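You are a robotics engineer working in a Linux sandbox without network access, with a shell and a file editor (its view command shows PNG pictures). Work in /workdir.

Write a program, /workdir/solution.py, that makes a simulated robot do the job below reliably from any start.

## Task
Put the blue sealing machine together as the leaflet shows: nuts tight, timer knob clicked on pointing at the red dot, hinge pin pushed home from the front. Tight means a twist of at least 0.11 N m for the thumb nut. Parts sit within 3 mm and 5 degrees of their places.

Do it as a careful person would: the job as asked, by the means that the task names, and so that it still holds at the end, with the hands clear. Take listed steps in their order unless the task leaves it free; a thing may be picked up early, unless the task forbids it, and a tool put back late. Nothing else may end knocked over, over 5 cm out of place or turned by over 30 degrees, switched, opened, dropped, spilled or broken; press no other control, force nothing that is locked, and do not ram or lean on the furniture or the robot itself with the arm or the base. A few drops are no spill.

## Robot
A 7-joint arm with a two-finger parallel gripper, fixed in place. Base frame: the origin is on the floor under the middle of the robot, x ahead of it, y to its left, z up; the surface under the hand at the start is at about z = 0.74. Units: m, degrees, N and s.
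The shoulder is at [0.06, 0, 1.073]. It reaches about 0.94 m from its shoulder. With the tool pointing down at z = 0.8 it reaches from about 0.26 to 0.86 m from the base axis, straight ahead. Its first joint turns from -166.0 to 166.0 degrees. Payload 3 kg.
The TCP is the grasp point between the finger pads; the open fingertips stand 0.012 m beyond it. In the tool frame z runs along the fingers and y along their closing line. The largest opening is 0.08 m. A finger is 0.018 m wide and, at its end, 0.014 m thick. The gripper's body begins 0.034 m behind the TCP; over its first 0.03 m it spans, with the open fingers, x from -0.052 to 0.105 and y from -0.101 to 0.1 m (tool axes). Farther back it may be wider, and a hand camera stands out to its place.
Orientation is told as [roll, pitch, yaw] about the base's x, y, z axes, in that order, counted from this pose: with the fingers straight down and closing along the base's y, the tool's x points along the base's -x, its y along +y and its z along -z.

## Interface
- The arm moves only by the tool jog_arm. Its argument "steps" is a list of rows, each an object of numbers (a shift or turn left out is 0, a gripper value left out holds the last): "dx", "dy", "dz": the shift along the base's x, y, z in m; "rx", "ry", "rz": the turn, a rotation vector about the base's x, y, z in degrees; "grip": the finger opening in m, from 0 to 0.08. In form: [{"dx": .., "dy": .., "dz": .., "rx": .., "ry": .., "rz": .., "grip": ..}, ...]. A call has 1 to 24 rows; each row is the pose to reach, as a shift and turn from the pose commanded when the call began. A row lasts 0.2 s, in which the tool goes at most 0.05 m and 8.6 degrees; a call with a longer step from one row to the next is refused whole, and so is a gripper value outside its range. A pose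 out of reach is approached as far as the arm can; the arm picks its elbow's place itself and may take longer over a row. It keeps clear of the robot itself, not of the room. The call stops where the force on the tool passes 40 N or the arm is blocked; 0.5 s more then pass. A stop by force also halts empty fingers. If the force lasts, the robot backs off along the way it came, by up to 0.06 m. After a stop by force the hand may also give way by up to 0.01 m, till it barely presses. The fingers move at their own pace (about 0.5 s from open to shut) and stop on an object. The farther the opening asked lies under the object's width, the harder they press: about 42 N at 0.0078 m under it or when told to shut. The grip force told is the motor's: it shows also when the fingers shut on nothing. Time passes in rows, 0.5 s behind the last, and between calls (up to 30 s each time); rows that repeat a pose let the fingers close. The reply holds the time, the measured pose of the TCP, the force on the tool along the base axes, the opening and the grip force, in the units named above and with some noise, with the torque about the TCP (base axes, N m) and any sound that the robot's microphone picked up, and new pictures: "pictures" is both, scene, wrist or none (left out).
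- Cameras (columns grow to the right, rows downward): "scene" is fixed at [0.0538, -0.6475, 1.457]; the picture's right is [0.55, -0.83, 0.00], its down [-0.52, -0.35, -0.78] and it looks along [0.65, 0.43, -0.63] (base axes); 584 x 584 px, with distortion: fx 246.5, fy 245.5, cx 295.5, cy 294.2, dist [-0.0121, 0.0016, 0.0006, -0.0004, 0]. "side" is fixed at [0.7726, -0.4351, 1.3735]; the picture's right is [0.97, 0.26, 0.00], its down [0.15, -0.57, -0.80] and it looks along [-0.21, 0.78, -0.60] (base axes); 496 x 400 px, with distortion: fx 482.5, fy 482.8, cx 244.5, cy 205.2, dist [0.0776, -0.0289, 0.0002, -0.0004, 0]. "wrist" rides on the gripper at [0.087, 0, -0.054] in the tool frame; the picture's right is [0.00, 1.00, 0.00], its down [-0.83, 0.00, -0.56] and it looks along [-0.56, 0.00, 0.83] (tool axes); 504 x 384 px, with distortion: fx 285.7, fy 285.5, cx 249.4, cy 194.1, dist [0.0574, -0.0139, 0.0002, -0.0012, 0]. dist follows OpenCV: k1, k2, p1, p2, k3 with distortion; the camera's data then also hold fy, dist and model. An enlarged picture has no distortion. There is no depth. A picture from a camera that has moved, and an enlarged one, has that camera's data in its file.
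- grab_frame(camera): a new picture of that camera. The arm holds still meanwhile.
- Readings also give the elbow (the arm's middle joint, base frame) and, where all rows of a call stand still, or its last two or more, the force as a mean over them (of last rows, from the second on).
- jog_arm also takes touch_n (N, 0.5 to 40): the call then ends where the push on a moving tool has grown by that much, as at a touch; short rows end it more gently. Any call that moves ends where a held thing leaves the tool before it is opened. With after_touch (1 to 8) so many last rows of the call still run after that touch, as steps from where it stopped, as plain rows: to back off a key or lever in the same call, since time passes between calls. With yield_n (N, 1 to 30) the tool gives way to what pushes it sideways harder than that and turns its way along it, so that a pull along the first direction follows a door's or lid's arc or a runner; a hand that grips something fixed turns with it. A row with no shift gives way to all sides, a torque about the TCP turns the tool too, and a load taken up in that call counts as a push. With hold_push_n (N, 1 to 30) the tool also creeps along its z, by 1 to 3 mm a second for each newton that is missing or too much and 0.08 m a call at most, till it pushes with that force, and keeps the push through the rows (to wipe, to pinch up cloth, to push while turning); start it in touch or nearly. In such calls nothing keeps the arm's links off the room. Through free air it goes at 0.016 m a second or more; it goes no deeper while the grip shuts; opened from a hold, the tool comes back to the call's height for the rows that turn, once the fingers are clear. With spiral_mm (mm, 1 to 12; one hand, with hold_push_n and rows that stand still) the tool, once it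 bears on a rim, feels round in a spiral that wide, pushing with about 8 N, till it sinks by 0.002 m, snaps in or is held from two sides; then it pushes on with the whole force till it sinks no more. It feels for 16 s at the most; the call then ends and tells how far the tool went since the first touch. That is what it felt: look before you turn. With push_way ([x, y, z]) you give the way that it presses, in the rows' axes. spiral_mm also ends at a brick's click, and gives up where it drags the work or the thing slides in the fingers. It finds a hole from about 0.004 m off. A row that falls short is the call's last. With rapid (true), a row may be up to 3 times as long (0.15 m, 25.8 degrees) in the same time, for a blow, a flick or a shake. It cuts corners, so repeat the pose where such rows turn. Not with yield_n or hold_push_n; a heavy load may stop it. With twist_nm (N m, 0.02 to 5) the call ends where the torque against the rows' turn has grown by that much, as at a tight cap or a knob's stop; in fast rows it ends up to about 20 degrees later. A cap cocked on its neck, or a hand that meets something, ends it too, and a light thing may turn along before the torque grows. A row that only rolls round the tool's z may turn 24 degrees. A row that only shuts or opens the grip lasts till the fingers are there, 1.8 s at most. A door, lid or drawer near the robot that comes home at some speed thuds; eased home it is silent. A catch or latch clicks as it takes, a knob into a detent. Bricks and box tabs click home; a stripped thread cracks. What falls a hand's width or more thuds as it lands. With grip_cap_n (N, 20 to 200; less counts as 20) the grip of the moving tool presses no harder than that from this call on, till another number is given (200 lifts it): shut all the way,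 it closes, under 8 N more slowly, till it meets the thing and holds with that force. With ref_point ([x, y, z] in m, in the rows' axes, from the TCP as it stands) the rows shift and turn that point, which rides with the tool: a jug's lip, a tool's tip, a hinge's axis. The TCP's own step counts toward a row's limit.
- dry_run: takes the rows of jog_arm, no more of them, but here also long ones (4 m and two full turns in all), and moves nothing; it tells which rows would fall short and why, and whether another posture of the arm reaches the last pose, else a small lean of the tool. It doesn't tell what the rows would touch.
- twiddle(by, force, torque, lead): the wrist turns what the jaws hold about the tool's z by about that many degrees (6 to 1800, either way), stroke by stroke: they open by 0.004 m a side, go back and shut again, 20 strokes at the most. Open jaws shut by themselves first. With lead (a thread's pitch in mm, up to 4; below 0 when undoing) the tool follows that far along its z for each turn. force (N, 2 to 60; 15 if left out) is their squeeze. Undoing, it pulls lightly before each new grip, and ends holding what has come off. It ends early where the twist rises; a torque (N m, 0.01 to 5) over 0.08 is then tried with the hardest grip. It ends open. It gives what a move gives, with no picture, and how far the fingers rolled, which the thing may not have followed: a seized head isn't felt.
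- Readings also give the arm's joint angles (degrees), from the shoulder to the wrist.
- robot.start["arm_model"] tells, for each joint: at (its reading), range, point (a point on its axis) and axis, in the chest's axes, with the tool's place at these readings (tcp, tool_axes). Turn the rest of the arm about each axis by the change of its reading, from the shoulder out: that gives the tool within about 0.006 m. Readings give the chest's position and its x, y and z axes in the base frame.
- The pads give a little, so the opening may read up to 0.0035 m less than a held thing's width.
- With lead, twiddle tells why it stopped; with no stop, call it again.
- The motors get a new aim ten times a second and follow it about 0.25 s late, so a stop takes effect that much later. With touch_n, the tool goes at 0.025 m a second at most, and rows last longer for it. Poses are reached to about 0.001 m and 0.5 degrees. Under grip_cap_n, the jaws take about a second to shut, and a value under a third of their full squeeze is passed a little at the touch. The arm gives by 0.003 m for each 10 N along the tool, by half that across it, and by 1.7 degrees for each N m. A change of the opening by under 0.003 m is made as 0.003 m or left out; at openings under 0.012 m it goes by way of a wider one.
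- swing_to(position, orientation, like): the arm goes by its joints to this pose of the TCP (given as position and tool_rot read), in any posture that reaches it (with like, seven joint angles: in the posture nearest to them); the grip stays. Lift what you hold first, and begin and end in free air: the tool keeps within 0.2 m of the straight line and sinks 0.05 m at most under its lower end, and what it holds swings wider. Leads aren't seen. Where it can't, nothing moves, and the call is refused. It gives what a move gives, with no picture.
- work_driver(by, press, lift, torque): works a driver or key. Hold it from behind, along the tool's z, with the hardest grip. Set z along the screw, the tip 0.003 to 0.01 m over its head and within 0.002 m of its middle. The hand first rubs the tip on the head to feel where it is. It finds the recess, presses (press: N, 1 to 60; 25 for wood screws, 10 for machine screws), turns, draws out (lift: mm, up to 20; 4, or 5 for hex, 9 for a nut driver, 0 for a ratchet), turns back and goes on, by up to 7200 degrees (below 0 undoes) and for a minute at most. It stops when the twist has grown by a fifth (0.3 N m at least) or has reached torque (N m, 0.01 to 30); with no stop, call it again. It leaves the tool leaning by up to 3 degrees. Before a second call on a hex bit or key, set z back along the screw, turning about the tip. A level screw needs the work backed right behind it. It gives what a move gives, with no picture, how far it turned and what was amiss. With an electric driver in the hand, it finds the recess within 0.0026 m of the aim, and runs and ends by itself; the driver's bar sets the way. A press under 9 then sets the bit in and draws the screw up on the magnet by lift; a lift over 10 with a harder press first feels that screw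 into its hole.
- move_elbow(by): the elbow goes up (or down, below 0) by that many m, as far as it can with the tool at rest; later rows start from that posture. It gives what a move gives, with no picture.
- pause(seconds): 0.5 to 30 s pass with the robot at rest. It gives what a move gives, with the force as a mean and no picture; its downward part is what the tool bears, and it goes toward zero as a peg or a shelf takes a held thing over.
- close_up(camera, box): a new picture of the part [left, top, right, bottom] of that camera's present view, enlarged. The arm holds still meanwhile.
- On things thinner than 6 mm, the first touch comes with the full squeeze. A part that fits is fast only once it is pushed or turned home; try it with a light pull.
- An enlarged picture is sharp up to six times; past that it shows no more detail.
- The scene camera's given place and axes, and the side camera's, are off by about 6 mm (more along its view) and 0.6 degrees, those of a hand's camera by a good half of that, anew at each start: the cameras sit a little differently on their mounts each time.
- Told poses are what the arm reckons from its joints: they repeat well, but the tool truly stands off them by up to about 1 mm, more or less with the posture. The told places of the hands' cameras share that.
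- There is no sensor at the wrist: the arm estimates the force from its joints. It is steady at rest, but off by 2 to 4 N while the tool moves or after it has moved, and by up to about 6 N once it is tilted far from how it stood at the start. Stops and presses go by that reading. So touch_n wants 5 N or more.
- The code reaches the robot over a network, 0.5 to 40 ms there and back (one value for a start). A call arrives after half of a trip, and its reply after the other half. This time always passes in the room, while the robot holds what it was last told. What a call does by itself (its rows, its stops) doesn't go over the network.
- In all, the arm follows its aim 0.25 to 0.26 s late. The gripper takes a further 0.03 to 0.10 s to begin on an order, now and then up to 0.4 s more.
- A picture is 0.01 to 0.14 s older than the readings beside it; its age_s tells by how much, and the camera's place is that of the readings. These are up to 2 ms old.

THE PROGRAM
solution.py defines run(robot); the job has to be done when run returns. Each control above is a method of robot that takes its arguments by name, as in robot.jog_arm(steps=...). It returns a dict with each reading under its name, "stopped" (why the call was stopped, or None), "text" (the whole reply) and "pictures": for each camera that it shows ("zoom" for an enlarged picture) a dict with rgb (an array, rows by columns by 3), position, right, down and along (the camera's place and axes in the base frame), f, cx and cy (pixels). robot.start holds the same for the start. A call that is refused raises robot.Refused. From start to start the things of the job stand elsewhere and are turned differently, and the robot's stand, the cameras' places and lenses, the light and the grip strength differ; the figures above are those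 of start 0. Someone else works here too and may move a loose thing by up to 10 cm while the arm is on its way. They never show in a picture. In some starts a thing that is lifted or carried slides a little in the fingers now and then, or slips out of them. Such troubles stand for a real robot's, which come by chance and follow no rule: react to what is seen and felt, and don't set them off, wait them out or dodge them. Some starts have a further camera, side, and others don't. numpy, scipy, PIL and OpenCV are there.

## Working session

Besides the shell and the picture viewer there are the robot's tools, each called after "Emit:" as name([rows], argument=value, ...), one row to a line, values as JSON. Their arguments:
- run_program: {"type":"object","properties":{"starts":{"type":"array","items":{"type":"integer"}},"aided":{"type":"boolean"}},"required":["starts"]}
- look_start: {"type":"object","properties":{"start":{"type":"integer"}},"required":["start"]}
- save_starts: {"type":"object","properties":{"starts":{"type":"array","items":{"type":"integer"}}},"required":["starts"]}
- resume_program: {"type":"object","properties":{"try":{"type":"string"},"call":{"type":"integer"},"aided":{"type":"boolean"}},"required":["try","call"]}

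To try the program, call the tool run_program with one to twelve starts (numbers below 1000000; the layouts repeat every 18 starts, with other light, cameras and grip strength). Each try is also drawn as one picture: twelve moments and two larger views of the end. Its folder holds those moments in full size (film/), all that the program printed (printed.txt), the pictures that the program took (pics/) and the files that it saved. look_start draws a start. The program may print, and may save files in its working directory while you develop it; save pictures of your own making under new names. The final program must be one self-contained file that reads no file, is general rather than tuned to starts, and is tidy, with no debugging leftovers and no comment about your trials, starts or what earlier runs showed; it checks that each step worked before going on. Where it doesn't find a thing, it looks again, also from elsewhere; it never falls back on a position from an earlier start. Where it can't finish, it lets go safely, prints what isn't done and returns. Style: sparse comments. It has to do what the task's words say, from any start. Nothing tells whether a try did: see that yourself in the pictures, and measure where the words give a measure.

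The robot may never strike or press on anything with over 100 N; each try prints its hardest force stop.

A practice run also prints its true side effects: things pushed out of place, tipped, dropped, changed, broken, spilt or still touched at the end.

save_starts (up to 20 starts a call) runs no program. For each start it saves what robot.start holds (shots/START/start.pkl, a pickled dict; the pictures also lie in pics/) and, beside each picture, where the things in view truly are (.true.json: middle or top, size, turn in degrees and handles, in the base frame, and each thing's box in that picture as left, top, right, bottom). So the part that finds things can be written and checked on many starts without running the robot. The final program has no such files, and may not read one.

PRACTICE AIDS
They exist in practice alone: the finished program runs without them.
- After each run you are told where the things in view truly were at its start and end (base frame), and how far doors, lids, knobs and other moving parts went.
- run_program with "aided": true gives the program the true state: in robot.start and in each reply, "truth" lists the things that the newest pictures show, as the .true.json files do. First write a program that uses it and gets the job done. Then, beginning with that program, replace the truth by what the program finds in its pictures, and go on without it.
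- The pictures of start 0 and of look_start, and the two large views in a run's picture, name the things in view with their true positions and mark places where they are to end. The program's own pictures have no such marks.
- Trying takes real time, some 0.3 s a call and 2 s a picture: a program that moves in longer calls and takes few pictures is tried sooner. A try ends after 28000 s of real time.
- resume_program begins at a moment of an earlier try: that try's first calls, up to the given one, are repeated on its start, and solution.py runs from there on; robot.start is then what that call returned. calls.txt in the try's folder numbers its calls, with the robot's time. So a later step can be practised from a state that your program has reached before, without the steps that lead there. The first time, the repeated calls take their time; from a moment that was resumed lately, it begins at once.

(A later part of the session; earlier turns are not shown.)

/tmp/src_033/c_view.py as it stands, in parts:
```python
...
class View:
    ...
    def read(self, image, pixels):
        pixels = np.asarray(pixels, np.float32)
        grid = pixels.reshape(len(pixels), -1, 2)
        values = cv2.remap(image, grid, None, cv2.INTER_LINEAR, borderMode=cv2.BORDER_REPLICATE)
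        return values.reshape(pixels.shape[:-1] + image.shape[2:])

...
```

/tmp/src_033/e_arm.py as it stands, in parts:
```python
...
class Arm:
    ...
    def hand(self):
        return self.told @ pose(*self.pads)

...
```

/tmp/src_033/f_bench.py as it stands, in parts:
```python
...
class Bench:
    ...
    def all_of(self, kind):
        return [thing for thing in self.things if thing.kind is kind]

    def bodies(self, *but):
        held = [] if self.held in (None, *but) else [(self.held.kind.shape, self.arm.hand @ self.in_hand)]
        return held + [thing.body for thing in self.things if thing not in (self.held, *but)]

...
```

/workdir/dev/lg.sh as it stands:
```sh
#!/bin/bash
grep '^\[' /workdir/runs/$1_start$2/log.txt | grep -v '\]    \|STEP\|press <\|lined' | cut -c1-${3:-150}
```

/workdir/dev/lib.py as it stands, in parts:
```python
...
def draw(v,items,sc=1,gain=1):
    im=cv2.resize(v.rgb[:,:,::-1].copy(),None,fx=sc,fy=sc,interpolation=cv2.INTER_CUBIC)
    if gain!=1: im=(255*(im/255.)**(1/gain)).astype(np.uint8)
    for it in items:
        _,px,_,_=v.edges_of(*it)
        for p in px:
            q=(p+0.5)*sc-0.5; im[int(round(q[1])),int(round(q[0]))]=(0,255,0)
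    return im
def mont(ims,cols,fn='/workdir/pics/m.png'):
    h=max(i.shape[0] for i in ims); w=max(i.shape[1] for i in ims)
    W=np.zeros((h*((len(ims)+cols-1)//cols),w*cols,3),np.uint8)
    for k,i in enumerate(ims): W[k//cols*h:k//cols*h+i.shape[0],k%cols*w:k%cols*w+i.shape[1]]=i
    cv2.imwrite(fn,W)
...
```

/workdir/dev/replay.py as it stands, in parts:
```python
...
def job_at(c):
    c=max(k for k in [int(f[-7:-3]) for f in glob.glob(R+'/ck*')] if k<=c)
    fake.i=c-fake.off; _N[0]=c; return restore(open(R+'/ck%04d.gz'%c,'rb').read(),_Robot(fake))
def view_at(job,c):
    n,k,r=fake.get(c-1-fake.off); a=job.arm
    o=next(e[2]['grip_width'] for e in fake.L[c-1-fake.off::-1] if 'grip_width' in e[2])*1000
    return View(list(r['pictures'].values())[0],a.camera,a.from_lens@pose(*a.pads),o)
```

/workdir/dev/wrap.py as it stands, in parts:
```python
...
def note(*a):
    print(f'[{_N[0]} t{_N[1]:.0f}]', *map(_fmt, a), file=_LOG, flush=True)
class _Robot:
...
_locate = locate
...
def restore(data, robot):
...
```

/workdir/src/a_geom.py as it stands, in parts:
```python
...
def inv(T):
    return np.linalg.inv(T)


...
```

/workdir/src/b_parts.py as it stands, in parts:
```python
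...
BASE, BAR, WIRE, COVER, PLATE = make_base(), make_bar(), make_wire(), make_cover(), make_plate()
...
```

```bash
cd /workdir; grep '^\[' runs/044_start107/log.txt | awk -F'[[ ]' '$2>=55 && $2<=165' | grep -v refit_base | cut -c1-170
```

```text
[57 t93] take heating wire hold <-22.0 0.0 7.6|r0.0 p0.0 y0.0> 0 err <0.3 -0.3 0.3|r-0.0 p-0.1 y-0.2> 3.60 42.40 slack 90.29
[61 t97]    refit_held wire <715.8 110.7 859.1|r0.1 p-0.1 y78.3> moved <0.7 0.2 0.0|r0.1 p-0.2 y0.1> 0.95
[65 t98]    refit_held wire <715.5 109.5 818.6|r0.1 p-0.1 y78.7> moved <-0.5 -0.1 0.1|r0.0 p0.1 y-0.0> 0.88
[66 t100] lined <0.3 0.0 -0.1|r-0.2 p0.1 y0.1> slack 148.51
[70 t101]    refit_held wire <715.5 109.9 805.7|r-0.3 p1.3 y78.9> moved <-0.4 0.1 0.0|r-0.0 p1.1 y0.1> 0.85
[70 t101] lay 3.50 <-0.4 -0.0 3.4|r-0.1 p1.1 y0.2> [ 0.8  0.6 -0.4] None
[74 t104]    misplacement wire <716.4 109.7 803.1|r0.1 p0.0 y78.9> moved <-0.1 -0.1 0.7|r0.0 p-0.0 y0.3> 0.74
[74 t104] INSPECT heating wire <-0.1 -0.1 0.7|r0.0 p-0.0 y0.3> 0.74
[74 t104] STEP 11 wire cover
[76 t110]    merit_of cover <639.5 462.5 751.8|r0.0 p-0.0 y21.3> moved <-0.5 -0.1 0.0|r0.0 p-0.0 y-0.0> 0.79
[76 t110] confirm wire cover <639.5 462.5 751.8|r0.0 p-0.0 y21.3> 0.64 <639.8 462.7 751.7|r0.0 p0.0 y-158.8> 0.44
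[79 t112]    take cover <639.3 462.7 752.1|r0.0 p-0.0 y21.2> moved <-0.1 0.2 0.3|r0.0 p-0.0 y-0.0> 0.79
[79 t112]    take cover <639.3 462.7 752.1|r0.0 p-0.0 y21.2> moved <0.0 0.0 0.0|r-0.0 p0.0 y0.0> 0.83
[82 t116] take wire cover hold <-6.0 0.0 12.8|r0.0 p0.0 y0.0> 0 err <-0.1 -0.1 -0.2|r0.1 p-0.1 y-0.0> 17.40 42.80 slack 63.92
[86 t120]    refit_held cover <716.5 110.3 852.6|r-0.4 p0.2 y78.3> moved <0.0 -0.1 0.2|r-0.1 p-0.0 y-0.1> 0.99
[90 t122]    refit_held cover <716.0 110.6 811.0|r-0.1 p0.2 y78.9> moved <-0.0 0.1 0.1|r0.1 p-0.0 y0.1> 0.95
[93 t125] lined <0.2 -0.2 0.1|r-0.0 p0.1 y-0.1> slack 141.95
[97 t126]    refit_held cover <715.7 110.7 803.2|r-0.1 p0.2 y78.4> moved <0.0 -0.0 0.0|r-0.1 p0.0 y0.0> 0.97
[97 t126] lay 0.20 <0.3 0.3 5.5|r-0.1 p0.1 y-0.1> [-0.3  0.2  0.6] stopped in row 5: the force on the tool changed by as much as was asked; the commanded pose now lies on
[97 t126] TROUBLE the wire cover doesn't go down
[97 t126] STEP 11 wire cover
[100 t130]    refit_held cover <715.4 110.7 857.6|r-0.1 p0.3 y78.4> moved <0.1 -0.0 -0.0|r0.0 p0.0 y-0.1> 0.95
[104 t131]    refit_held cover <715.4 110.2 852.5|r-0.1 p0.2 y78.3> moved <-0.1 -0.0 0.0|r0.0 p-0.0 y-0.1> 0.95
[108 t133]    refit_held cover <715.2 109.9 811.1|r0.2 p-0.1 y78.9> moved <-0.0 0.0 -0.0|r-0.0 p-0.0 y0.1> 0.92
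[110 t135] lined <-0.0 -0.1 -0.2|r0.1 p-0.0 y0.0> slack 141.62
[114 t137]    refit_held cover <715.6 110.5 802.9|r0.1 p0.1 y78.5> moved <0.1 0.0 0.0|r0.0 p-0.0 y0.0> 1.00
[114 t137] lay 0.20 <0.2 -0.1 5.5|r0.2 p-0.0 y0.1> [1.8 0.4 0.6] stopped in row 6: the force on the tool changed by as much as was asked; the commanded pose now lies on t
[114 t137] TROUBLE the wire cover doesn't go down
[114 t137] STEP 11 wire cover
[117 t141]    refit_held cover <715.5 110.9 858.0|r0.0 p0.2 y78.5> moved <0.1 -0.0 -0.0|r-0.1 p0.1 y-0.0> 0.95
[117 t141] set down <445.1 321.0 751.9|r0.1 p-0.1 y39.8> <450.0 325.0 739.6|r0.0 p0.0 y39.8>
[123 t150]    merit_of cover <447.6 328.1 739.8|r-0.0 p-0.0 y39.8> moved <0.1 4.1 0.2|r-0.0 p-0.0 y0.2> 0.69
[123 t150] confirm wire cover <447.6 328.1 739.8|r-0.0 p-0.0 y39.8> 0.57 <447.6 328.2 740.2|r0.0 p0.0 y-140.3> 0.59
[126 t152]    take cover <447.6 328.1 740.6|r-0.1 p-0.1 y-140.2> moved <0.1 0.1 0.4|r-0.1 p-0.1 y0.0> 0.80
[126 t152]    take cover <447.6 328.1 740.6|r-0.2 p-0.1 y-140.2> moved <0.0 0.0 -0.0|r-0.0 p-0.0 y-0.0> 0.92
[129 t156] take wire cover hold <6.0 0.0 12.8|r0.0 p0.0 y180.0> 0 err <0.2 0.3 0.3|r-0.1 p0.0 y-0.1> 17.40 43.00 slack 290.19
[133 t160]    refit_held cover <715.7 110.2 852.7|r0.3 p0.1 y-101.6> moved <0.0 0.2 0.2|r-0.1 p0.0 y-0.0> 0.96
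[137 t162]    refit_held cover <715.9 110.1 811.8|r0.3 p0.1 y-101.5> moved <0.0 -0.1 -0.0|r0.0 p0.1 y0.1> 0.98
[138 t163] lined <0.2 0.3 0.1|r0.2 p0.3 y-0.1> slack 143.45
[142 t164]    refit_held cover <715.6 110.2 801.9|r0.1 p-0.2 y-101.5> moved <-0.0 0.0 0.0|r0.1 p0.0 y-0.0> 0.95
[142 t164] lay 0.20 <0.1 0.1 4.7|r0.1 p-0.1 y-0.1> [-0.3 -0.5 -0.5] stopped in row 5: the force on the tool changed by as much as was asked; the commanded pose now lies o
[142 t164] TROUBLE the wire cover doesn't go down
[142 t164] STEP 11 wire cover
[145 t168]    refit_held cover <715.5 110.5 858.7|r0.1 p-0.3 y-101.6> moved <-0.2 0.0 -0.0|r-0.0 p-0.0 y-0.0> 0.82
[149 t170]    refit_held cover <715.4 110.4 853.1|r-0.0 p-0.1 y-101.7> moved <0.1 -0.0 0.1|r-0.1 p0.2 y-0.2> 0.92
[153 t171]    refit_held cover <714.9 110.8 811.3|r0.1 p-0.3 y-101.0> moved <0.1 0.0 -0.1|r0.1 p-0.1 y0.2> 0.99
[155 t174] lined <-0.3 -0.1 -0.2|r-0.0 p-0.2 y0.4> slack 142.15
[159 t175]    refit_held cover <715.4 110.3 798.0|r0.0 p0.1 y-101.5> moved <-0.2 -0.0 -0.0|r-0.0 p0.2 y-0.0> 0.96
[159 t175] lay 0.20 <-0.4 -0.0 0.7|r-0.1 p0.2 y-0.1> [-0.3  0.8  0.1] None
[163 t178]    misplacement cover <717.1 110.6 798.1|r0.2 p0.0 y-101.4> moved <-1.0 0.4 0.4|r0.2 p0.0 y-0.0> 0.98
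[163 t178] INSPECT wire cover <-1.0 0.4 0.4|r0.2 p0.0 y-0.0> 0.98
[163 t178] STEP 10 clamp plate
[165 t183]    merit_of plate <670.8 382.5 751.8|r0.0 p0.0 y21.3> moved <-0.1 -0.2 -0.1|r0.0 p0.0 y0.0> 0.91
[165 t183] confirm clamp plate <670.8 382.5 751.8|r0.0 p0.0 y21.3> 0.91 <670.8 382.5 751.7|r0.0 p0.0 y21.3> 0.91
```

```bash
cd /workdir; grep -h "TROUBLE" runs/02[5-9]*/log.txt runs/03[0-3]*/log.txt runs/044*/log.txt | sed 's/.*TROUBLE //' | cut -c1-70 | sort | uniq -c | sort -rn | head -30; grep -c "doesn't go down" runs/0[234]*/log.txt | grep -v ':0'; ls runs/044_start107/v00[4-9]*; grep '^\[' runs/044_start107/log.txt | awk -F'[[ ]' '$2<=50' | grep -v merit_of | cut -c1-170
```

```text
      9 the clamp plate doesn't go down
      4 the wire cover doesn't go down
      3 the pressing arm doesn't show as it should
      3 the fingers met something beside the insulating bar
      2 the timer knob has left the fingers
      2 the thumb nut doesn't show as it should
      2 the fingers didn't close on the clamp plate
      2 no wire cover is to be seen
      2 TEST the held thing left the tool
      1 the thumb nut has left the fingers
      1 the clamp plate has left the fingers
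      1 stopped in row 6: the held thing left the tool; the commanded pose is 
      1 stopped in row 4: the held thing left the tool; the commanded pose is 
      1 stopped in row 18: the held thing left the tool; the commanded pose is
      1 stopped in row 11: the held thing left the tool; the commanded pose is
runs/021_start59/log.txt:1
runs/023_start54/log.txt:3
runs/023_start57/log.txt:4
runs/027_start57/log.txt:9
runs/033_start77/log.txt:2
runs/033_start79/log.txt:1
runs/044_start107/log.txt:3
runs/044_start107/v0045_bar.jpg
runs/044_start107/v0049_bar.jpg
runs/044_start107/v0049_base.jpg
runs/044_start107/v0051_cover.jpg
runs/044_start107/v0051_plate.jpg
runs/044_start107/v0051_wire.jpg
runs/044_start107/v0054_wire.jpg
runs/044_start107/v0061_base.jpg
runs/044_start107/v0061_wire.jpg
runs/044_start107/v0065_base.jpg
runs/044_start107/v0065_wire.jpg
runs/044_start107/v0070_wire.jpg
runs/044_start107/v0074_base.jpg
runs/044_start107/v0074_wire.jpg
runs/044_start107/v0076_cover.jpg
runs/044_start107/v0079_cover.jpg
runs/044_start107/v0086_base.jpg
runs/044_start107/v0086_cover.jpg
runs/044_start107/v0090_base.jpg
runs/044_start107/v0090_cover.jpg
runs/044_start107/v0097_cover.jpg
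[22 t36] calib [-0.28 -1.56 -9.25  0.03  0.2   0.  ] [0.01 0.02 0.03] 0.85 [0.85, 0.77, 0.9, 0.88, 0.82, 0.8, 0.76] <716.2 109.8 797.8|r0.0 p-0.1 y-101.4>
[22 t36]    survey leaflet <829.6 182.7 739.7|r-0.1 p0.0 y-92.2> moved <0.6 -8.6 2.2|r0.0 p0.0 y0.2> 0.88
[22 t36] wall 1415 [0.01 1.  ] 652.52
[22 t36] wall 937 [1. 0.] 1046.00
[22 t36] wall 19 [ 0.7  -0.71] 1057.05
[22 t36] STEP 13 insulating bar
[24 t60] confirm insulating bar <623.0 505.3 751.7|r0.0 p-0.0 y21.2> 1.00 <621.4 504.7 752.9|r0.0 p-0.0 y21.2> 0.51
[24 t60]    confirm plate <607.5 545.4 751.7|r0.0 p-0.0 y21.2> moved <0.3 -0.3 -0.0|r0.0 p-0.0 y0.2> 0.91
[24 t60]    confirm cover <640.0 462.7 751.8|r-0.0 p0.0 y21.2> moved <-0.4 -0.5 0.0|r-0.0 p0.0 y-0.0> 0.71
[27 t63]    take bar <623.1 505.7 751.8|r-0.0 p0.0 y21.2> moved <0.2 0.3 0.0|r-0.0 p0.1 y-0.0> 0.75
[27 t63]    take bar <623.1 505.7 751.8|r-0.0 p0.0 y21.2> moved <0.0 0.0 0.0|r-0.0 p-0.0 y0.0> 0.69
[30 t66] take insulating bar hold <-22.0 -0.0 8.1|r-0.0 p0.0 y-0.0> 0 err <0.1 0.1 0.1|r-0.3 p0.1 y-0.0> 13.00 42.70 slack 62.28
[34 t71]    refit_held bar <715.4 110.7 860.5|r-0.2 p-0.7 y78.8> moved <0.1 -0.0 0.7|r-0.1 p-0.8 y0.1> 0.95
[34 t71]    refit_base base <715.9 109.6 797.9|r0.0 p-0.1 y-101.4> moved <0.3 -0.3 0.1|r-0.0 p-0.0 y0.0> 0.92
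[38 t73]    refit_held bar <715.0 109.4 818.4|r-0.3 p0.1 y78.6> moved <-0.0 -0.1 0.2|r-0.0 p-0.0 y-0.1> 0.97
[38 t73]    refit_base base <716.0 109.6 798.0|r-0.0 p-0.1 y-101.3> moved <-0.0 0.1 0.1|r-0.0 p-0.0 y0.1> 0.92
[41 t76] lined <0.1 0.2 -0.2|r-0.1 p-0.0 y-0.0> slack 148.32
[45 t78]    refit_held bar <715.6 110.0 802.8|r-0.3 p-0.1 y78.6> moved <0.0 0.1 0.1|r-0.0 p-0.2 y0.0> 0.98
[45 t78] lay 3.50 <0.2 -0.3 5.0|r-0.2 p-0.3 y-0.0> [ 0.3  0.6 -0.1] stopped in row 7: the force on the tool changed by as much as was asked; the commanded pose now lies o
[49 t81]    refit_base base <716.2 109.7 797.7|r-0.0 p-0.0 y-101.4> moved <-0.2 0.2 -0.3|r0.0 p0.0 y-0.1> 0.89
[49 t81]    misplacement bar <715.6 108.5 798.5|r-0.0 p-0.0 y78.5> moved <-1.3 0.4 0.8|r-0.0 p-0.1 y-0.1> 0.89
[49 t81] INSPECT insulating bar <-1.3 0.4 0.8|r-0.0 p-0.1 y-0.1> 0.89
[49 t81] STEP 12 heating wire
```

View /workdir/runs/044_start107/v0114_cover.jpg

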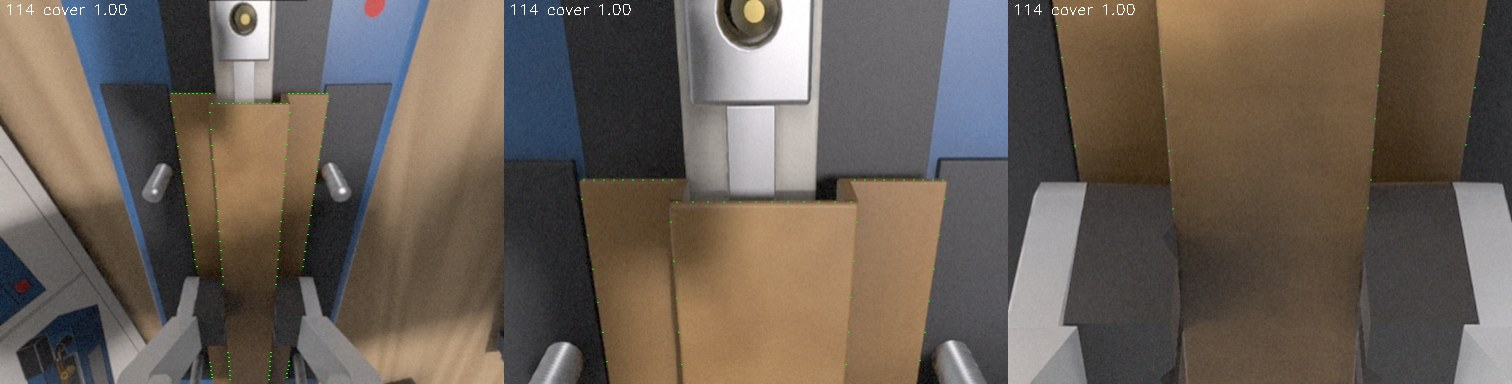

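```bash
cd /workdir; cat > /tmp/t1.py <<'E'
import sys
RUN='044_start107'
exec(open('/workdir/dev/replay.py').read())
job=job_at(114)
V=[view_at(job,c) for c in (112,113,114)]
B=job.base.pose; bar=job.all_of(BAR)[0]; wire=job.all_of(WIRE)[0]
T,s=_locate(V,BASE,B,[1.5,1.5,1,.15,.15,.5],job.bodies(job.base)); note(inv(B)@T,s)
T2,s=_locate(V,BAR,bar.pose,[1,1,.3,.1,.1,.5],job.bodies(bar)); note(inv(B)@T2,s)
note(inv(B)@job.arm.hand@job.in_hand)
mont([draw(v,[(BASE.shape,B,job.bodies(job.base)),(BAR.shape,bar.pose,job.bodies(bar))],1.6) for v in V[:2]],2)
E
python /tmp/t1.py; grep '^\[' runs/044_start107/log.txt | awk -F'[[ ]' '$2>=85 && $2<=165' | grep refit_base | cut -c1-170
```

```text
[114 t0] <0.1 -0.1 0.3|r-0.0 p0.0 y0.1> 0.98
[114 t0] <0.0 0.0 0.0|r0.0 p0.0 y180.0> 0.00
[114 t0] <-0.2 0.1 5.5|r0.2 p-0.0 y-179.9>
[86 t120]    refit_base base <716.3 109.9 797.7|r-0.0 p-0.1 y-101.4> moved <-0.2 -0.0 0.2|r0.0 p0.0 y-0.0> 0.93
[90 t122]    refit_base base <716.2 109.9 797.9|r-0.0 p-0.0 y-101.4> moved <0.0 -0.1 0.2|r0.0 p0.0 y0.0> 0.85
[104 t131]    refit_base base <716.2 109.6 797.6|r-0.0 p-0.0 y-101.4> moved <0.3 -0.0 -0.2|r0.0 p0.0 y0.0> 0.92
[108 t133]    refit_base base <716.1 109.8 797.8|r-0.0 p-0.0 y-101.5> moved <-0.2 -0.1 0.1|r0.0 p-0.0 y-0.1> 0.68
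[133 t160]    refit_base base <716.1 109.6 797.8|r-0.0 p-0.0 y-101.4> moved <0.2 0.0 0.0|r0.0 p0.0 y0.1> 0.96
[137 t162]    refit_base base <716.1 109.7 797.8|r-0.0 p-0.0 y-101.3> moved <-0.1 0.0 0.0|r-0.0 p-0.0 y0.0> 0.78
[149 t170]    refit_base base <716.0 109.9 797.8|r-0.0 p-0.0 y-101.3> moved <-0.1 -0.1 -0.1|r0.0 p0.0 y0.0> 0.92
[153 t171]    refit_base base <716.0 109.8 797.7|r-0.0 p-0.0 y-101.4> moved <0.1 -0.0 -0.0|r0.0 p0.0 y-0.0> 0.83
[163 t178]    refit_base base <716.5 109.8 797.8|r-0.0 p0.0 y-101.3> moved <-0.1 0.5 0.0|r-0.0 p0.0 y0.0> 0.85
```

View /workdir/pics/m.png

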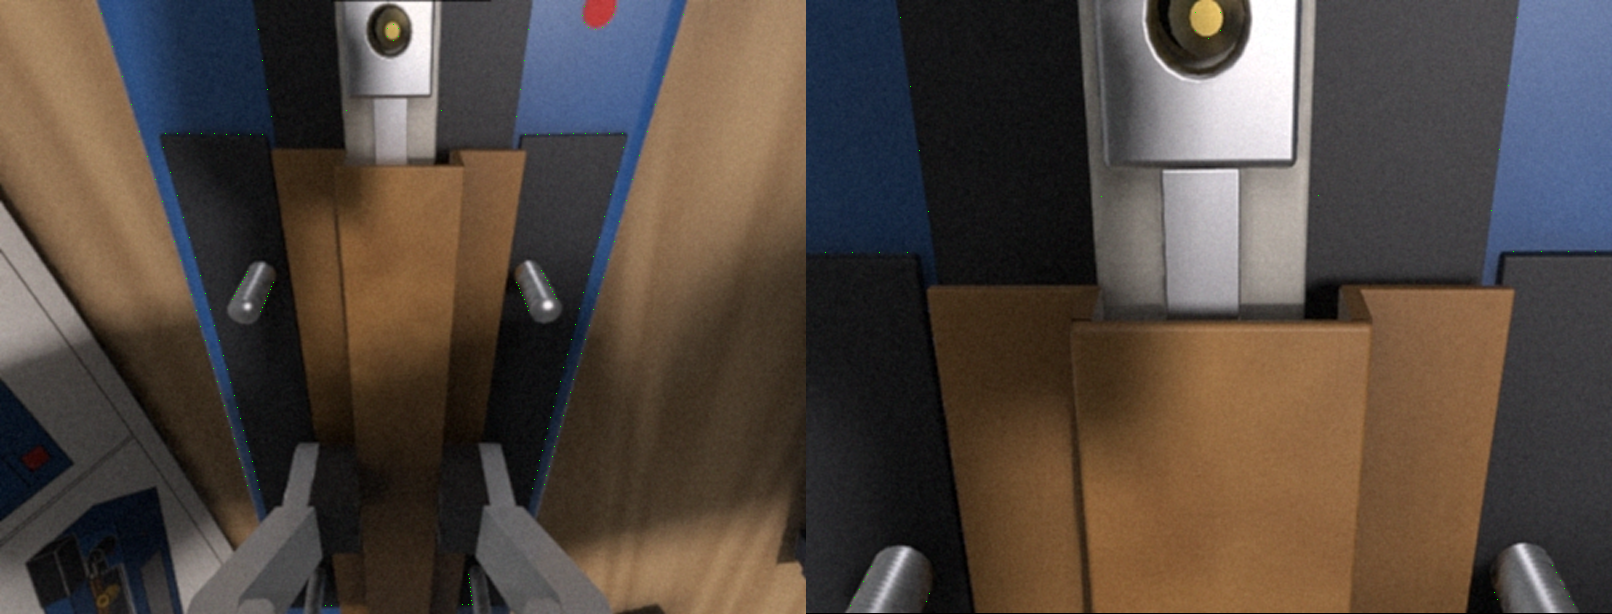

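```bash
cd /workdir; cat > /tmp/t2.py <<'E'
import sys,glob,collections
RUN='044_start107'
exec(open('/workdir/dev/replay.py').read())
for d in sorted(glob.glob('/workdir/runs/033*')+glob.glob('/workdir/runs/044*')+glob.glob('/workdir/runs/027*')):
    c=sorted(glob.glob(d+'/ck*'))
    if not c: continue
    try: j=restore(open(c[0],'rb').read(),_Robot(fake))
    except Exception as e: print(d,e); continue
    want={'base':1,'leaflet':1,'pressing arm':1,'pin block':1,'clamp plate':2,'insulating bar':1,'wire cover':1,'heating wire':1,'thumb nut':4,'timer knob':1}
    n=collections.Counter(t.kind.name for t in j.things)
    m={k:v-n[k] for k,v in want.items() if n[k]!=v}
    print(d.split('/')[-1],m or '',[(t.kind.name,round(float(t.merit),2)) for t in j.things if t.merit<0.5] or '', round(j.table,1))
E
python /tmp/t2.py; dev/lg.sh 044 102 | grep -A6 "candidate wire cover" | head; dev/lg.sh 044 111 | awk -F'[[ ]' '$2>=670 && $2<=725';  dev/lg.sh 044 101 | awk -F'[[ ]' '$2>=370 && $2<=395 || $2>500 && $2<530' | cut -c1-130
```

```text
027_start57 {'timer knob': 1} [('wire cover', 0.44)] 738.5
033_start72  [('timer knob', 0.35)] 741.2
033_start73  [('leaflet', 0.41)] 741.1
033_start74   740.6
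033_start75 {'timer knob': 1} [('leaflet', 0.44)] 741.6
033_start77  [('timer knob', 0.42)] 741.4
033_start79   740.9
033_start80   741.2
033_start82   742.4
033_start86 {'wire cover': 1} [('timer knob', 0.35)] 741.0
033_start87 {'pressing arm': 1}  741.0
033_start88   741.2
033_start89 {'pin block': 1} [('leaflet', 0.49)] 740.6
044_start100   741.7
044_start101  [('timer knob', 0.41)] 740.6
044_start102 {'pressing arm': 1, 'wire cover': 1}  741.0
044_start103  [('leaflet', 0.39)] 740.6
044_start104   740.5
044_start105  [('pressing arm', 0.35)] 740.7
044_start106  [('timer knob', 0.41)] 740.9
044_start107 {'pin block': 1, 'timer knob': 1}  739.6
044_start108   741.1
044_start109 {'leaflet': 1} [('wire cover', 0.47)] 741.4
044_start110   741.3
044_start111   741.0
[123 t198] candidate wire cover <713.6 442.4 741.4|r0.0 p0.0 y158.1> 0.42
[128 t212] study wire cover <714.9 440.8 745.2|r-0.3 p0.1 y158.7> [0.06, 0.41, 0.09, 0.41, 0.1, 0.12]
[137 t234] candidate wire cover <714.6 439.8 753.3|r-0.0 p-0.0 y158.6> 0.66
[141 t245] study wire cover <715.1 440.6 753.2|r-0.2 p-0.1 y158.9> [0.59, 0.1, 0.6, 0.19, 0.6, 0.59]
[143 t252] confirm wire cover <715.1 440.7 753.3|r-0.0 p-0.1 y158.8> 0.72 <714.9 440.7 753.2|r0.0 p-0.1 y-21.3> 0.72
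[149 t257] take wire cover hold <6.0 0.0 12.8|r0.0 p0.0 y180.0> 0 err <-0.2 0.2 0.2|r-0.1 p0.1 y0.0> 17.60 41.90 slack 14.33
[165 t270] lay 0.20 <0.4 0.2 0.6|r0.1 p0.5 y0.1> [-0.8 -0.6  2.7] None
[169 t272] INSPECT wire cover <0.4 -0.2 0.2|r-0.0 p-0.0 y0.2> 0.99
[171 t280] confirm clamp plate <681.9 364.4 753.0|r-0.0 p-0.1 y157.7> 0.97 <681.9 364.5 753.0|r-0.0 p-0.1 y157.7> 0.97
[676 t834] INSPECT timer knob <-0.5 0.0 0.2|r-0.1 p0.4 y0.5> 0.74
[678 t840] confirm pressing arm <802.4 294.8 760.5|r-0.0 p-0.1 y-110.6> 0.84 <802.3 294.8 760.5|r-0.0 p-0.0 y-110.5> 0.83
[684 t847] take pressing arm hold <163.0 -0.0 5.6|r0.0 p0.0 y180.0> 0 err <-0.0 -0.1 -0.1|r-0.1 p-0.1 y-0.1> 27.70 37.00 slack 98.61
[684 t847] set down <627.4 318.2 766.5|r0.0 p-0.1 y166.0> <469.2 357.5 761.0|r0.0 p0.0 y-13.9>
[692 t866] confirm pressing arm <469.4 358.1 761.1|r-0.0 p0.0 y-14.1> 0.99 <469.0 358.1 761.3|r-0.0 p0.0 y-14.1> 0.99
[695 t869] TROUBLE the pressing arm doesn't show as it should
[698 t876] candidate pressing arm <407.1 405.6 760.5|r0.0 p0.0 y-11.3> 0.90
[702 t884] study pressing arm <407.0 406.5 759.5|r-0.5 p-0.2 y-11.5> [0.83, 0.83, 0.63, 0.61, 0.52, 0.52, 0.73]
[704 t891] confirm pressing arm <407.2 406.4 759.6|r-0.0 p-0.2 y-11.4> 0.96 <406.9 406.5 759.8|r0.0 p-0.2 y-11.4> 0.97
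[710 t897] take pressing arm hold <97.0 0.0 5.6|r0.0 p0.0 y-0.0> 0 err <0.8 -0.1 0.2|r-0.1 p-0.1 y-0.1> 27.70 36.70 slack 209.80
[725 t911] lay 0.20 <-0.3 -0.0 0.2|r0.1 p-0.1 y-0.2> [ 0.2  1.  -2. ] None
[370 t452] INSPECT thumb nut <0.3 -0.1 0.3|r-0.1 p-0.2 y0.0> 0.91
[373 t457] confirm thumb nut <710.6 -304.9 740.5|r-0.0 p-0.0 y-0.0> 0.91 <710.5 -304.9 740.7|r-0.0 p0.0 y-0.4> 0.91
[376 t460] TROUBLE the thumb nut doesn't show as it should
[379 t465] candidate thumb nut <756.6 -280.5 740.8|r-0.0 p0.0 y0.0> 0.71
[385 t475] study thumb nut <756.7 -280.8 740.5|r0.1 p0.1 y0.3> [0.98, 0.33, 0.14, 0.98, 0.33, 0.22, 0.33]
[388 t478] confirm thumb nut <757.1 -281.0 740.4|r0.0 p0.1 y0.3> 0.97 <756.9 -281.1 740.7|r-0.0 p0.1 y0.6> 0.97
[394 t484] take thumb nut hold <0.0 0.0 14.6|r0.0 p0.0 y30.0> 0 err <0.2 -0.5 0.0|r0.1 p0.0 y-0.2> 16.60 33.90 slack 46.36
[504 t614] INSPECT thumb nut <0.5 0.1 0.2|r-0.1 p-0.1 y0.0> 0.92
[507 t619] confirm thumb nut <835.7 -202.7 740.5|r0.0 p0.0 y-0.0> 0.96 <835.6 -202.7 740.6|r0.0 p0.0 y-0.5> 0.95
[513 t627] take thumb nut hold <-0.5 -0.6 21.0|r10.5 p0.0 y-40.0> 0 err <0.0 -0.1 1.2|r0.2 p-0.1 y-0.3> 15.80 33.50 slack 11.65
[513 t627] set down <699.4 -202.7 762.4|r10.7 p-0.0 y-12.6> <700.0 -200.0 740.6|r0.0 p0.0 y27.6>
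[520 t639] confirm thumb nut <699.8 -198.5 740.4|r0.0 p0.0 y27.3> 0.93 <699.7 -198.6 740.7|r0.0 p0.0 y27.3> 0.93
[526 t645] take thumb nut hold <0.0 -0.0 14.6|r0.0 p0.0 y45.0> 0 err <-0.1 -0.2 -0.1|r0.3 p0.1 y-0.1> 16.40 34.00 slack 126.79
```

```bash
cd /workdir; cat src/c_view.py src/d_find.py
```

```text
# ---------------------------------------------------------------- pictures and edge fitting

class Camera:
    """What is learnt about a camera: the correction to its told pose, and how it shows the table."""

    def __init__(self):
        self.mount, self.doubt, self.wood = np.zeros(6), 6.0, None


class View:
    def __init__(self, picture, camera, to_hand=None, opening=None):
        self.rgb = np.asarray(picture["rgb"])
        self.height, self.width = self.rgb.shape[:2]
        self.focal = np.array([picture["f"], picture.get("fy") or picture["f"]], float)
        self.centre = np.array([picture["cx"], picture["cy"]], float) - 0.5
        self.dist = np.zeros(5) if picture.get("dist") is None else np.array(picture["dist"], float)
        self.told = np.eye(4)
        axes = np.column_stack([picture["right"], picture["down"], picture["along"]])
        self.told[:3, :3] = Rotation.from_matrix(axes).as_matrix()
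        self.told[:3, 3] = np.array(picture["position"]) * 1000
        self.camera, self.hand = camera, None if to_hand is None else self.told @ to_hand
        self.fingers = [] if to_hand is None else [(finger_shape(opening), self.hand)]
        self.tone = np.log(cv2.GaussianBlur(self.rgb.astype(np.float32), (0, 0), 0.7) + 20)

    @property
    def pose(self):
        return self.told @ nudge(self.camera.mount)

    @cached_property
    def colours(self):
        wood = wood_of([self]) if self.camera.wood is None else self.camera.wood
        return colour_maps(self.rgb, wood, int(36 * self.focal[0] / max(self.told[2, 3] - TABLE - 20, 60)) | 1)

    @cached_property
    def clear(self):
        """Which pixels the fingers leave free."""
        rows, columns = np.mgrid[2:self.height:4, 2:self.width:4]
        rays = (np.c_[columns.ravel(), rows.ravel()] - self.centre) / self.focal
        points = apply(self.pose, 200 * np.c_[rays, np.ones(len(rays))])
        free = np.ones(len(points), np.uint8)
        for shape, T in self.fingers:
            free[shape.hides(T, self.pose[:3, 3], points, 2.0)] = 0
        return cv2.resize(free.reshape(rows.shape), (self.width, self.height), interpolation=cv2.INTER_NEAREST) > 0

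    @cached_property
    def edges(self):
        """Thin edge strength for eight directions of the edge's normal."""
        dx, dy = (cv2.Sobel(self.tone, cv2.CV_32F, k, 1 - k, scale=1 / 8) for k in (1, 0))
        slopes = np.stack([np.linalg.norm(float(np.cos(t)) * dx + float(np.sin(t)) * dy, axis=2)
                           for t in np.arange(8) * np.pi / 8])
        slopes = np.maximum(slopes - np.roll(slopes, 4, axis=0), 0)
        return np.stack([(s / (cv2.dilate(s, np.ones((3, 3))) + 0.02)) ** 2 for s in slopes])

    def project(self, points):
        local = apply(inv(self.pose), points)
        depth = np.maximum(local[..., 2], 1.0)
        x, y = (local[..., 0] / depth).clip(-2, 2), (local[..., 1] / depth).clip(-2, 2)
        k1, k2, p1, p2, k3 = self.dist
        r2 = np.minimum(x * x + y * y, 3.0)
        gain = 1 + r2 * (k1 + r2 * (k2 + r2 * k3))
        u = x * gain + 2 * p1 * x * y + p2 * (r2 + 2 * x * x)
        v = y * gain + p1 * (r2 + 2 * y * y) + 2 * p2 * x * y
        return np.stack([u, v], -1) * self.focal + self.centre

    def inside(self, pixels, border=3):
        return ((pixels >= border) & (pixels <= [self.width - 1 - border, self.height - 1 - border])).all(-1)

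    def read(self, image, pixels):
        pixels = np.asarray(pixels, np.float32)
        grid = pixels.reshape(len(pixels), -1, 2)
        values = cv2.remap(image, grid, None, cv2.INTER_LINEAR, borderMode=cv2.BORDER_REPLICATE)
        return values.reshape(pixels.shape[:-1] + image.shape[2:])

    def shows(self, points, others=(), margin=1.0):
        eye = self.pose[:3, 3]
        seen = self.inside(self.project(points))
        for shape, T in self.fingers + list(others):
            seen[seen] = ~shape.hides(T, eye, points[seen], margin)
        return seen

    def edges_of(self, shape, T, others=()):
        """Visible samples in the shape's frame, with their pixels, normals and pixels per mm."""
        eye = self.pose[:3, 3]
        sight = shape.points - apply(inv(T), eye)
        aside = np.cross(shape.tangents, unit(sight))
        local = shape.points + unit(aside) * shape.radii[:, None]
        points = apply(T, local)
        seen = self.shows(points, others) & (np.linalg.norm(aside, axis=1) > 0.2)
        seen[seen] = ~shape.hides(T, eye, points[seen], -0.12)
        pixels = self.project(points[seen])
        along = unit(self.project(apply(T, local[seen] + 0.1 * shape.tangents[seen])) - pixels)
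        scale = self.focal[0] / np.linalg.norm(sight[seen], axis=1)
        return local[seen], pixels, along[:, ::-1] * [1, -1], scale

    def match(self, shape, T, reach, others=()):
        """For each visible sample, the likeliest picture edge within `reach` mm."""
        local, pixels, normals, scale = self.edges_of(shape, T, others)
        if not len(local):
            return local, pixels, normals, scale, scale
        span = np.clip(reach * scale, 2.0, 40.0)
        steps = np.arange(-np.ceil(span.max()) - 1.5, np.ceil(span.max()) + 2, 0.5)
        line = pixels[:, None] + steps[:, None] * normals[:, None]
        aside = normals[:, None, ::-1] * [1, -1]
        profile = sum(self.read(self.tone, line + k * aside) for k in (-1.3, 0, 1.3)) / 3
        light = np.exp(profile)
        slope = np.linalg.norm(light[:, 2:] - light[:, :-2], axis=2)
        contrast = np.linalg.norm(profile[:, 3:-1] - profile[:, 1:-3], axis=2)
        left, mid, right = slope[:, :-2], slope[:, 1:-1], slope[:, 2:]
        offsets = steps[2:-2] + 0.25 * (right - left) / np.maximum(2 * mid - left - right, 1e-6)
        peak = (mid > left) & (mid >= right) & (np.abs(steps[2:-2]) <= span[:, None])
        merit = peak * contrast / (contrast + 0.15) * np.exp(-(steps[2:-2] / span[:, None]) ** 2)
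        best = np.arange(len(local)), merit.argmax(1)
        weight = peak[best] * np.clip((contrast[best] - 0.025) / 0.06, 0, 1)
        return local, pixels + (offsets[best] * peak[best])[:, None] * normals, normals, scale, weight


def adjust(sights, sigma, reaches, start=None):
    """Robust least squares over edge matches.

    sights(x) lists (view, shape, pose, others) for parameters x; sigma is the prior on each parameter.
    Returns x, the share of visible samples that lie on an edge (for the worse of the first two
    parameters) and their number.
    """
    sigma = np.asarray(sigma, float)
    x = np.zeros(len(sigma)) if start is None else start

    def misses(x):
        return np.concatenate([((view.project(apply(T, m[0])) - m[1]) * m[2]).sum(1)
                               for (view, _, T, _), m in zip(sights(x), matches)])

    for reach in reaches:
        matches = [view.match(shape, T, reach, others) for view, shape, T, others in sights(x)]
        scale, weight = (np.concatenate([m[k] for m in matches]) for k in (3, 4))
        if len(weight) < 8:
            return x, 0.0, 0
        origin, base = x.copy(), misses(x)
        J = np.column_stack([(misses(x + 0.01 * e) - base) / 0.01 for e in np.eye(len(x))])
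        for shrink in (1.0, 0.7, 0.5, 0.35, 0.25):
            miss = base + J @ (x - origin)
            w = weight / (1 + (miss / np.maximum(0.5, 0.6 * shrink * reach * scale)) ** 2) ** 2 / 4
            x = x - np.linalg.solve(J.T * w @ J + np.diag(sigma ** -2), J.T * w @ miss + x / sigma ** 2)
    good = (np.abs(misses(x)) < np.maximum(0.9, 0.35 * scale)) & (weight > 0.3)
    bearing = (J[:, :2] / scale[:, None]) ** 2 + 0.02
    return x, float((good @ bearing / bearing.sum(0)).min()), int(good.sum())


# ---------------------------------------------------------------- finding things

def hues(rgb):
    level = np.log(cv2.GaussianBlur(np.asarray(rgb, np.float32), (0, 0), 0.6) + 4)
    return np.dstack([level[..., 0] - level[..., 1], level[..., 1] - level[..., 2], level[..., 1]])


def wood_of(views):
    """The table's colour, against which all others are judged."""
    pixels = np.vstack([hues(view.rgb).reshape(-1, 3)[::7] for view in views])
    wood = pixels[(pixels[:, 0] > 0.08) & (pixels[:, 1] > 0.18)]
    wood = wood if len(wood) else pixels
    return np.r_[np.median(wood[:, :2], axis=0), np.percentile(wood[:, 2], 75)]


def ramp(value, low, high):
    return np.clip((value - low) / (high - low), 0, 1)


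def colour_maps(rgb, wood, blot):
    """Black is whatever is much darker than all round it and less than `blot` pixels wide."""
    warm, yellow, light = np.moveaxis(hues(rgb) - np.float32(wood), 2, 0)
    around = cv2.morphologyEx(light, cv2.MORPH_CLOSE, np.ones((blot, blot)))
    grey = ramp(warm + yellow, -0.18, -0.34) * ramp(warm + yellow, -1.05, -0.85) * ramp(warm, 0.2, 0.05)
    blue = ramp(warm + yellow, -0.85, -1.05) * ramp(yellow, -0.45, -0.55)
    return {
        "blue": blue,
        "grey": grey,
        "pale": grey * ramp(light, -1.1, -0.7),
        "dark": grey * ramp(light, -0.2, -0.55),
        "black": ramp(around - light, 0.3, 0.65) * ramp(light, -0.45, -0.75) * ramp(np.maximum(warm, yellow), 0.2, 0.08) * (1 - blue),
        "tan": ramp(cv2.blur(warm + yellow, (3, 3)), 0.06, 0.17) * ramp(yellow, 0.6, 0.4),
        "brass": ramp(yellow, 0.2, 0.4) * ramp(warm, -0.3, -0.2) * ramp(yellow - warm, 0.15, 0.3),
        "red": ramp(warm - yellow, 0.3, 0.5) * ramp(warm, 0.2, 0.4),
    }


def pick_pixels(image, pixels, *layer):
    height, width = image.shape[-2:]
    rows, columns = (pixels[..., 1] + 0.5).clip(0, height - 1), (pixels[..., 0] + 0.5).clip(0, width - 1)
    return image[(*layer, rows.astype(int), columns.astype(int))]


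def tint(view, colour, points):
    """How well the picture shows a colour at these points: 0.5 where it can't tell."""
    pixels = view.project(points)
    value = pick_pixels(view.colours[colour.lstrip("-")], pixels)
    known = view.inside(pixels, 1) & pick_pixels(view.clear, pixels)
    return np.where(known, 1 - value if colour[0] == "-" else value, 0.5)


def colour_merit(view, kind, T, others=()):
    merit, eye = 1.0, view.pose[:3, 3]
    for colour, local in kind.probes:
        points = apply(T, local)
        seen = view.shows(points, others, -1)
        if kind is HOLDER:
            seen &= ~kind.shape.hides(T, eye, points, -1)
        elif colour[0] == "-":
            seen &= ~kind.shape.hides(T, eye, points + 60 * unit(points - eye), 1)
        merit *= tint(view, colour, points[seen]).mean() if seen.any() else 0.8 if colour[0] == "-" else 0.25
    return merit


def spot(view, kind, lie, around, radius, others, count):
    """Poses near a point, resting as `lie`, whose colours agree best with the picture."""
    colour, anchor, extent = kind.seed
    anchor = apply(lie, anchor)
    grid = np.mgrid[-radius:radius:kind.grain[0], -radius:radius:kind.grain[0]].reshape(2, -1).T
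    grid = grid[np.hypot(*grid.T) <= radius] + around[:2]
    seeds = np.c_[grid, np.full(len(grid), anchor[2])]
    seeds = seeds[tint(view, colour, seeds) > 0.5]
    if extent:
        seeds = seeds[tint(view, colour, seeds[:, None] + ring(extent, 0, 12)).mean(1) < 0.62]
    seeds = seeds[view.shows(seeds, others, -2)]
    yaws = np.arange(0, 360 if 5 < tilt_of(lie) < 175 else kind.fold or 1, kind.grain[1])
    turns = Rotation.from_euler("z", yaws[:, None], degrees=True).as_matrix()
    at, turn = (index.ravel() for index in np.indices((len(seeds), len(yaws))))
    merit = np.ones(len(at))
    for colour, local in kind.probes:
        offsets = (apply(lie, local) - anchor) @ turns.transpose(0, 2, 1)
        merit *= np.concatenate([tint(view, colour, seeds[a, None] + offsets[t]).mean(1)
                                 for a, t in zip(*(np.array_split(i, len(at) // 20000 + 1) for i in (at, turn)))])
        keep = np.argsort(-merit, kind="stable")[:max(3000, len(merit) // 6)]
        keep = keep[merit[keep] > 0.08]
        at, turn, merit = at[keep], turn[keep], merit[keep]
    found = []
    while len(at) and len(found) < count * (3 if len(yaws) > 1 and not kind.fold else 1):
        found.append(pose(*seeds[at[0]], yaws[turn[0]]) @ pose(*-anchor) @ lie)
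        apart = np.abs(wrap((yaws[turn] - yaws[turn[0]]) * 360 / (kind.fold or 360)))
        keep = (np.linalg.norm(seeds[at] - seeds[at[0]], axis=1) > 10 + kind.size / 20) | (apart > 30)
        at, turn = at[keep], turn[keep]
    return found


def scan(views, shape, place, sigma, others=()):
    """The parameters of place(), within a few sigma, that lay most of a shape's edges on the pictures'."""
    best, sights = np.zeros((1, len(sigma))), []
    for view in views:
        local, pixels, normals, scale = view.edges_of(shape, place(best[0]), others)
        if len(local) >= 8:
            J = np.stack([view.project(apply(place(0.1 * e), local)) - pixels for e in np.eye(len(sigma))]) / 0.1
            facing = np.round(np.arctan2(normals[:, 1], normals[:, 0]) * 8 / np.pi).astype(int) % 8
            sights.append((view, pixels, J, facing, 0.2 * max(sigma[:2]) * np.median(scale)))
    random = np.random.default_rng(0)
    for spread in (1.0, 0.5, 0.25, 0.1) if sights else ():
        tries = best[:, None] + random.normal(size=(len(best), 3000 // len(best), len(sigma))) * sigma * spread
        tries, merit = np.vstack([best, *tries]), 0
        for view, pixels, J, facing, blur in sights:
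            maps = np.stack([cv2.GaussianBlur(layer, (0, 0), max(0.6, spread * blur)) for layer in view.edges])
            merit += pick_pixels(maps, pixels + np.tensordot(tries, J, 1), facing).sum(1)
        best = tries[np.argsort(-merit * (1 - 0.006 * ((tries / sigma) ** 2).sum(1)))[:24]]
    return best[0]


def locate(views, kind, T, sigma, others=(), pivot=None):
    """Fits a pose near T; sigma bounds its shifts and turns about the pivot.

    Returns the pose and the share of the edges in view that were found.
    """
    pivot = pose(*apply(T, kind.middle), yaw_of(T)) if pivot is None else pivot
    held, sigma = inv(pivot) @ T, np.asarray(sigma, float)

    def place(x):
        return pivot @ nudge(x) @ held

    apart = views[:1] + [view for view in views[1:2] if gap(view.told, views[0].told)[0] > 10]
    start = scan(views if kind.size < 80 else apart, kind.shape, place, sigma, others)
    x, share, count = adjust(lambda x: [(view, kind.shape, place(x), others) for view in views],
                             sigma, (1.5, 0.8, 0.5), start)
    shown = [sum(len(view.edges_of(kind.shape, P, others)[0]) for view in views) for P in (T, place(x))]
    share *= min(1.0, 1.3 * shown[1] / max(shown[0], 1))
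    T = place(x)
    T, likeness = pointed(views, T) if kind is KNOB else (T, bored(views, T, pose(z=15)) if kind is NUT else 1.0)
    return T, share * likeness * min(1.0, count / 25)


def sharpest(views, face, radius):
    """The view that best shows a round face, if any does."""
    views = [view for view in views if view.shows(apply(face, ring(radius, 0)), margin=-1).all()
             and unit(apply(inv(face), view.pose[:3, 3]))[2] > 0.25]
    return max(views, key=lambda view: view.focal[0] / gap(view.pose, face)[0], default=None)


def bored(views, T, *tops):
    """How well a dark bore shows where it should."""
    for face in [T @ top for top in tops] + [T @ pose(roll=180)]:
        view = sharpest(views, face, 4)
        if view:
            inner, outer = (view.read(view.tone, view.project(apply(face, ring(r, 0, 16)))).mean(1) for r in (1.9, 4.3))
            return 0.55 + 0.45 * ramp(np.mean(outer > inner + 0.06), 0.6, 0.95)
    return 0.8


def pointed(views, T):
    """The knob's pose, turned to match the bright bar on its top, and how well that bar shows."""
    view = sharpest(views, T @ pose(z=17), 8)
    if not view:
        return T, 0.95 * bored(views, T)
    xs, ys = np.linspace(-6.4, -1.6, 13), np.linspace(-3, 3, 61)
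    patch = np.array([[(x, y, 17.2) for y in ys] for x in xs])

    def light(yaw):
        return np.exp(view.read(view.tone, view.project(apply(T @ pose(yaw=yaw), patch)))).mean(2)

    yaw = max(range(0, 360, 5), key=lambda yaw: np.sort(light(yaw)[:, 20:41].mean(1))[:9].mean())
    for _ in range(3):
        shown = light(yaw)
        dark, bright = np.percentile(shown, (25, 90))
        bar = ramp(shown, (2 * dark + bright) / 3, bright + 1) + 1e-6
        yaw += np.degrees(np.arctan(np.polyfit(xs, bar @ ys / bar.sum(1), 1)[0]))
    return T @ pose(yaw=yaw), 0.4 + 0.6 * ramp(shown.max(1).min() / dark, 1.15, 1.5)


def detect(view, kind, lies, around, radius, others=(), count=5):
    """Things of a kind that rest near a point in one of these ways, the likeliest first."""
    things = []
    for lie in lies:
        for T in spot(view, kind, lie, around, radius, others, count):
            turn = 0.8 * kind.grain[1] if kind.fold or tilt_of(lie) % 180 else 0.01
            doubt = view.camera.doubt
            sigma = [doubt + kind.size / 60, doubt + kind.size / 150, doubt, doubt / 12, doubt / 12, turn]
            T, share = locate([view], kind, T, sigma, others)
            in_view = view.shows(apply(T, kind.shape.points), others).mean()
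            things.append(Thing(kind, T, share * np.sqrt(colour_merit(view, kind, T, others) * min(1, in_view + 0.3))))
    return distinct(things)


def squared(kind, T):
    """The most nearly upright of the poses that look the same."""
    rolls = [-roll_of(T)] if kind is PIN else [0, 180] if kind in (BAR, PLATE) else [0]
    return min((kind.rolled(T, roll) for roll in rolls), key=tilt_of)


def distinct(things):
    kept = []
    for thing in sorted(things, key=lambda t: -t.merit):
        if all(np.linalg.norm(thing.middle - other.middle) > 14 + thing.kind.size / 12 for other in kept):
            kept.append(thing)
    return kept
```

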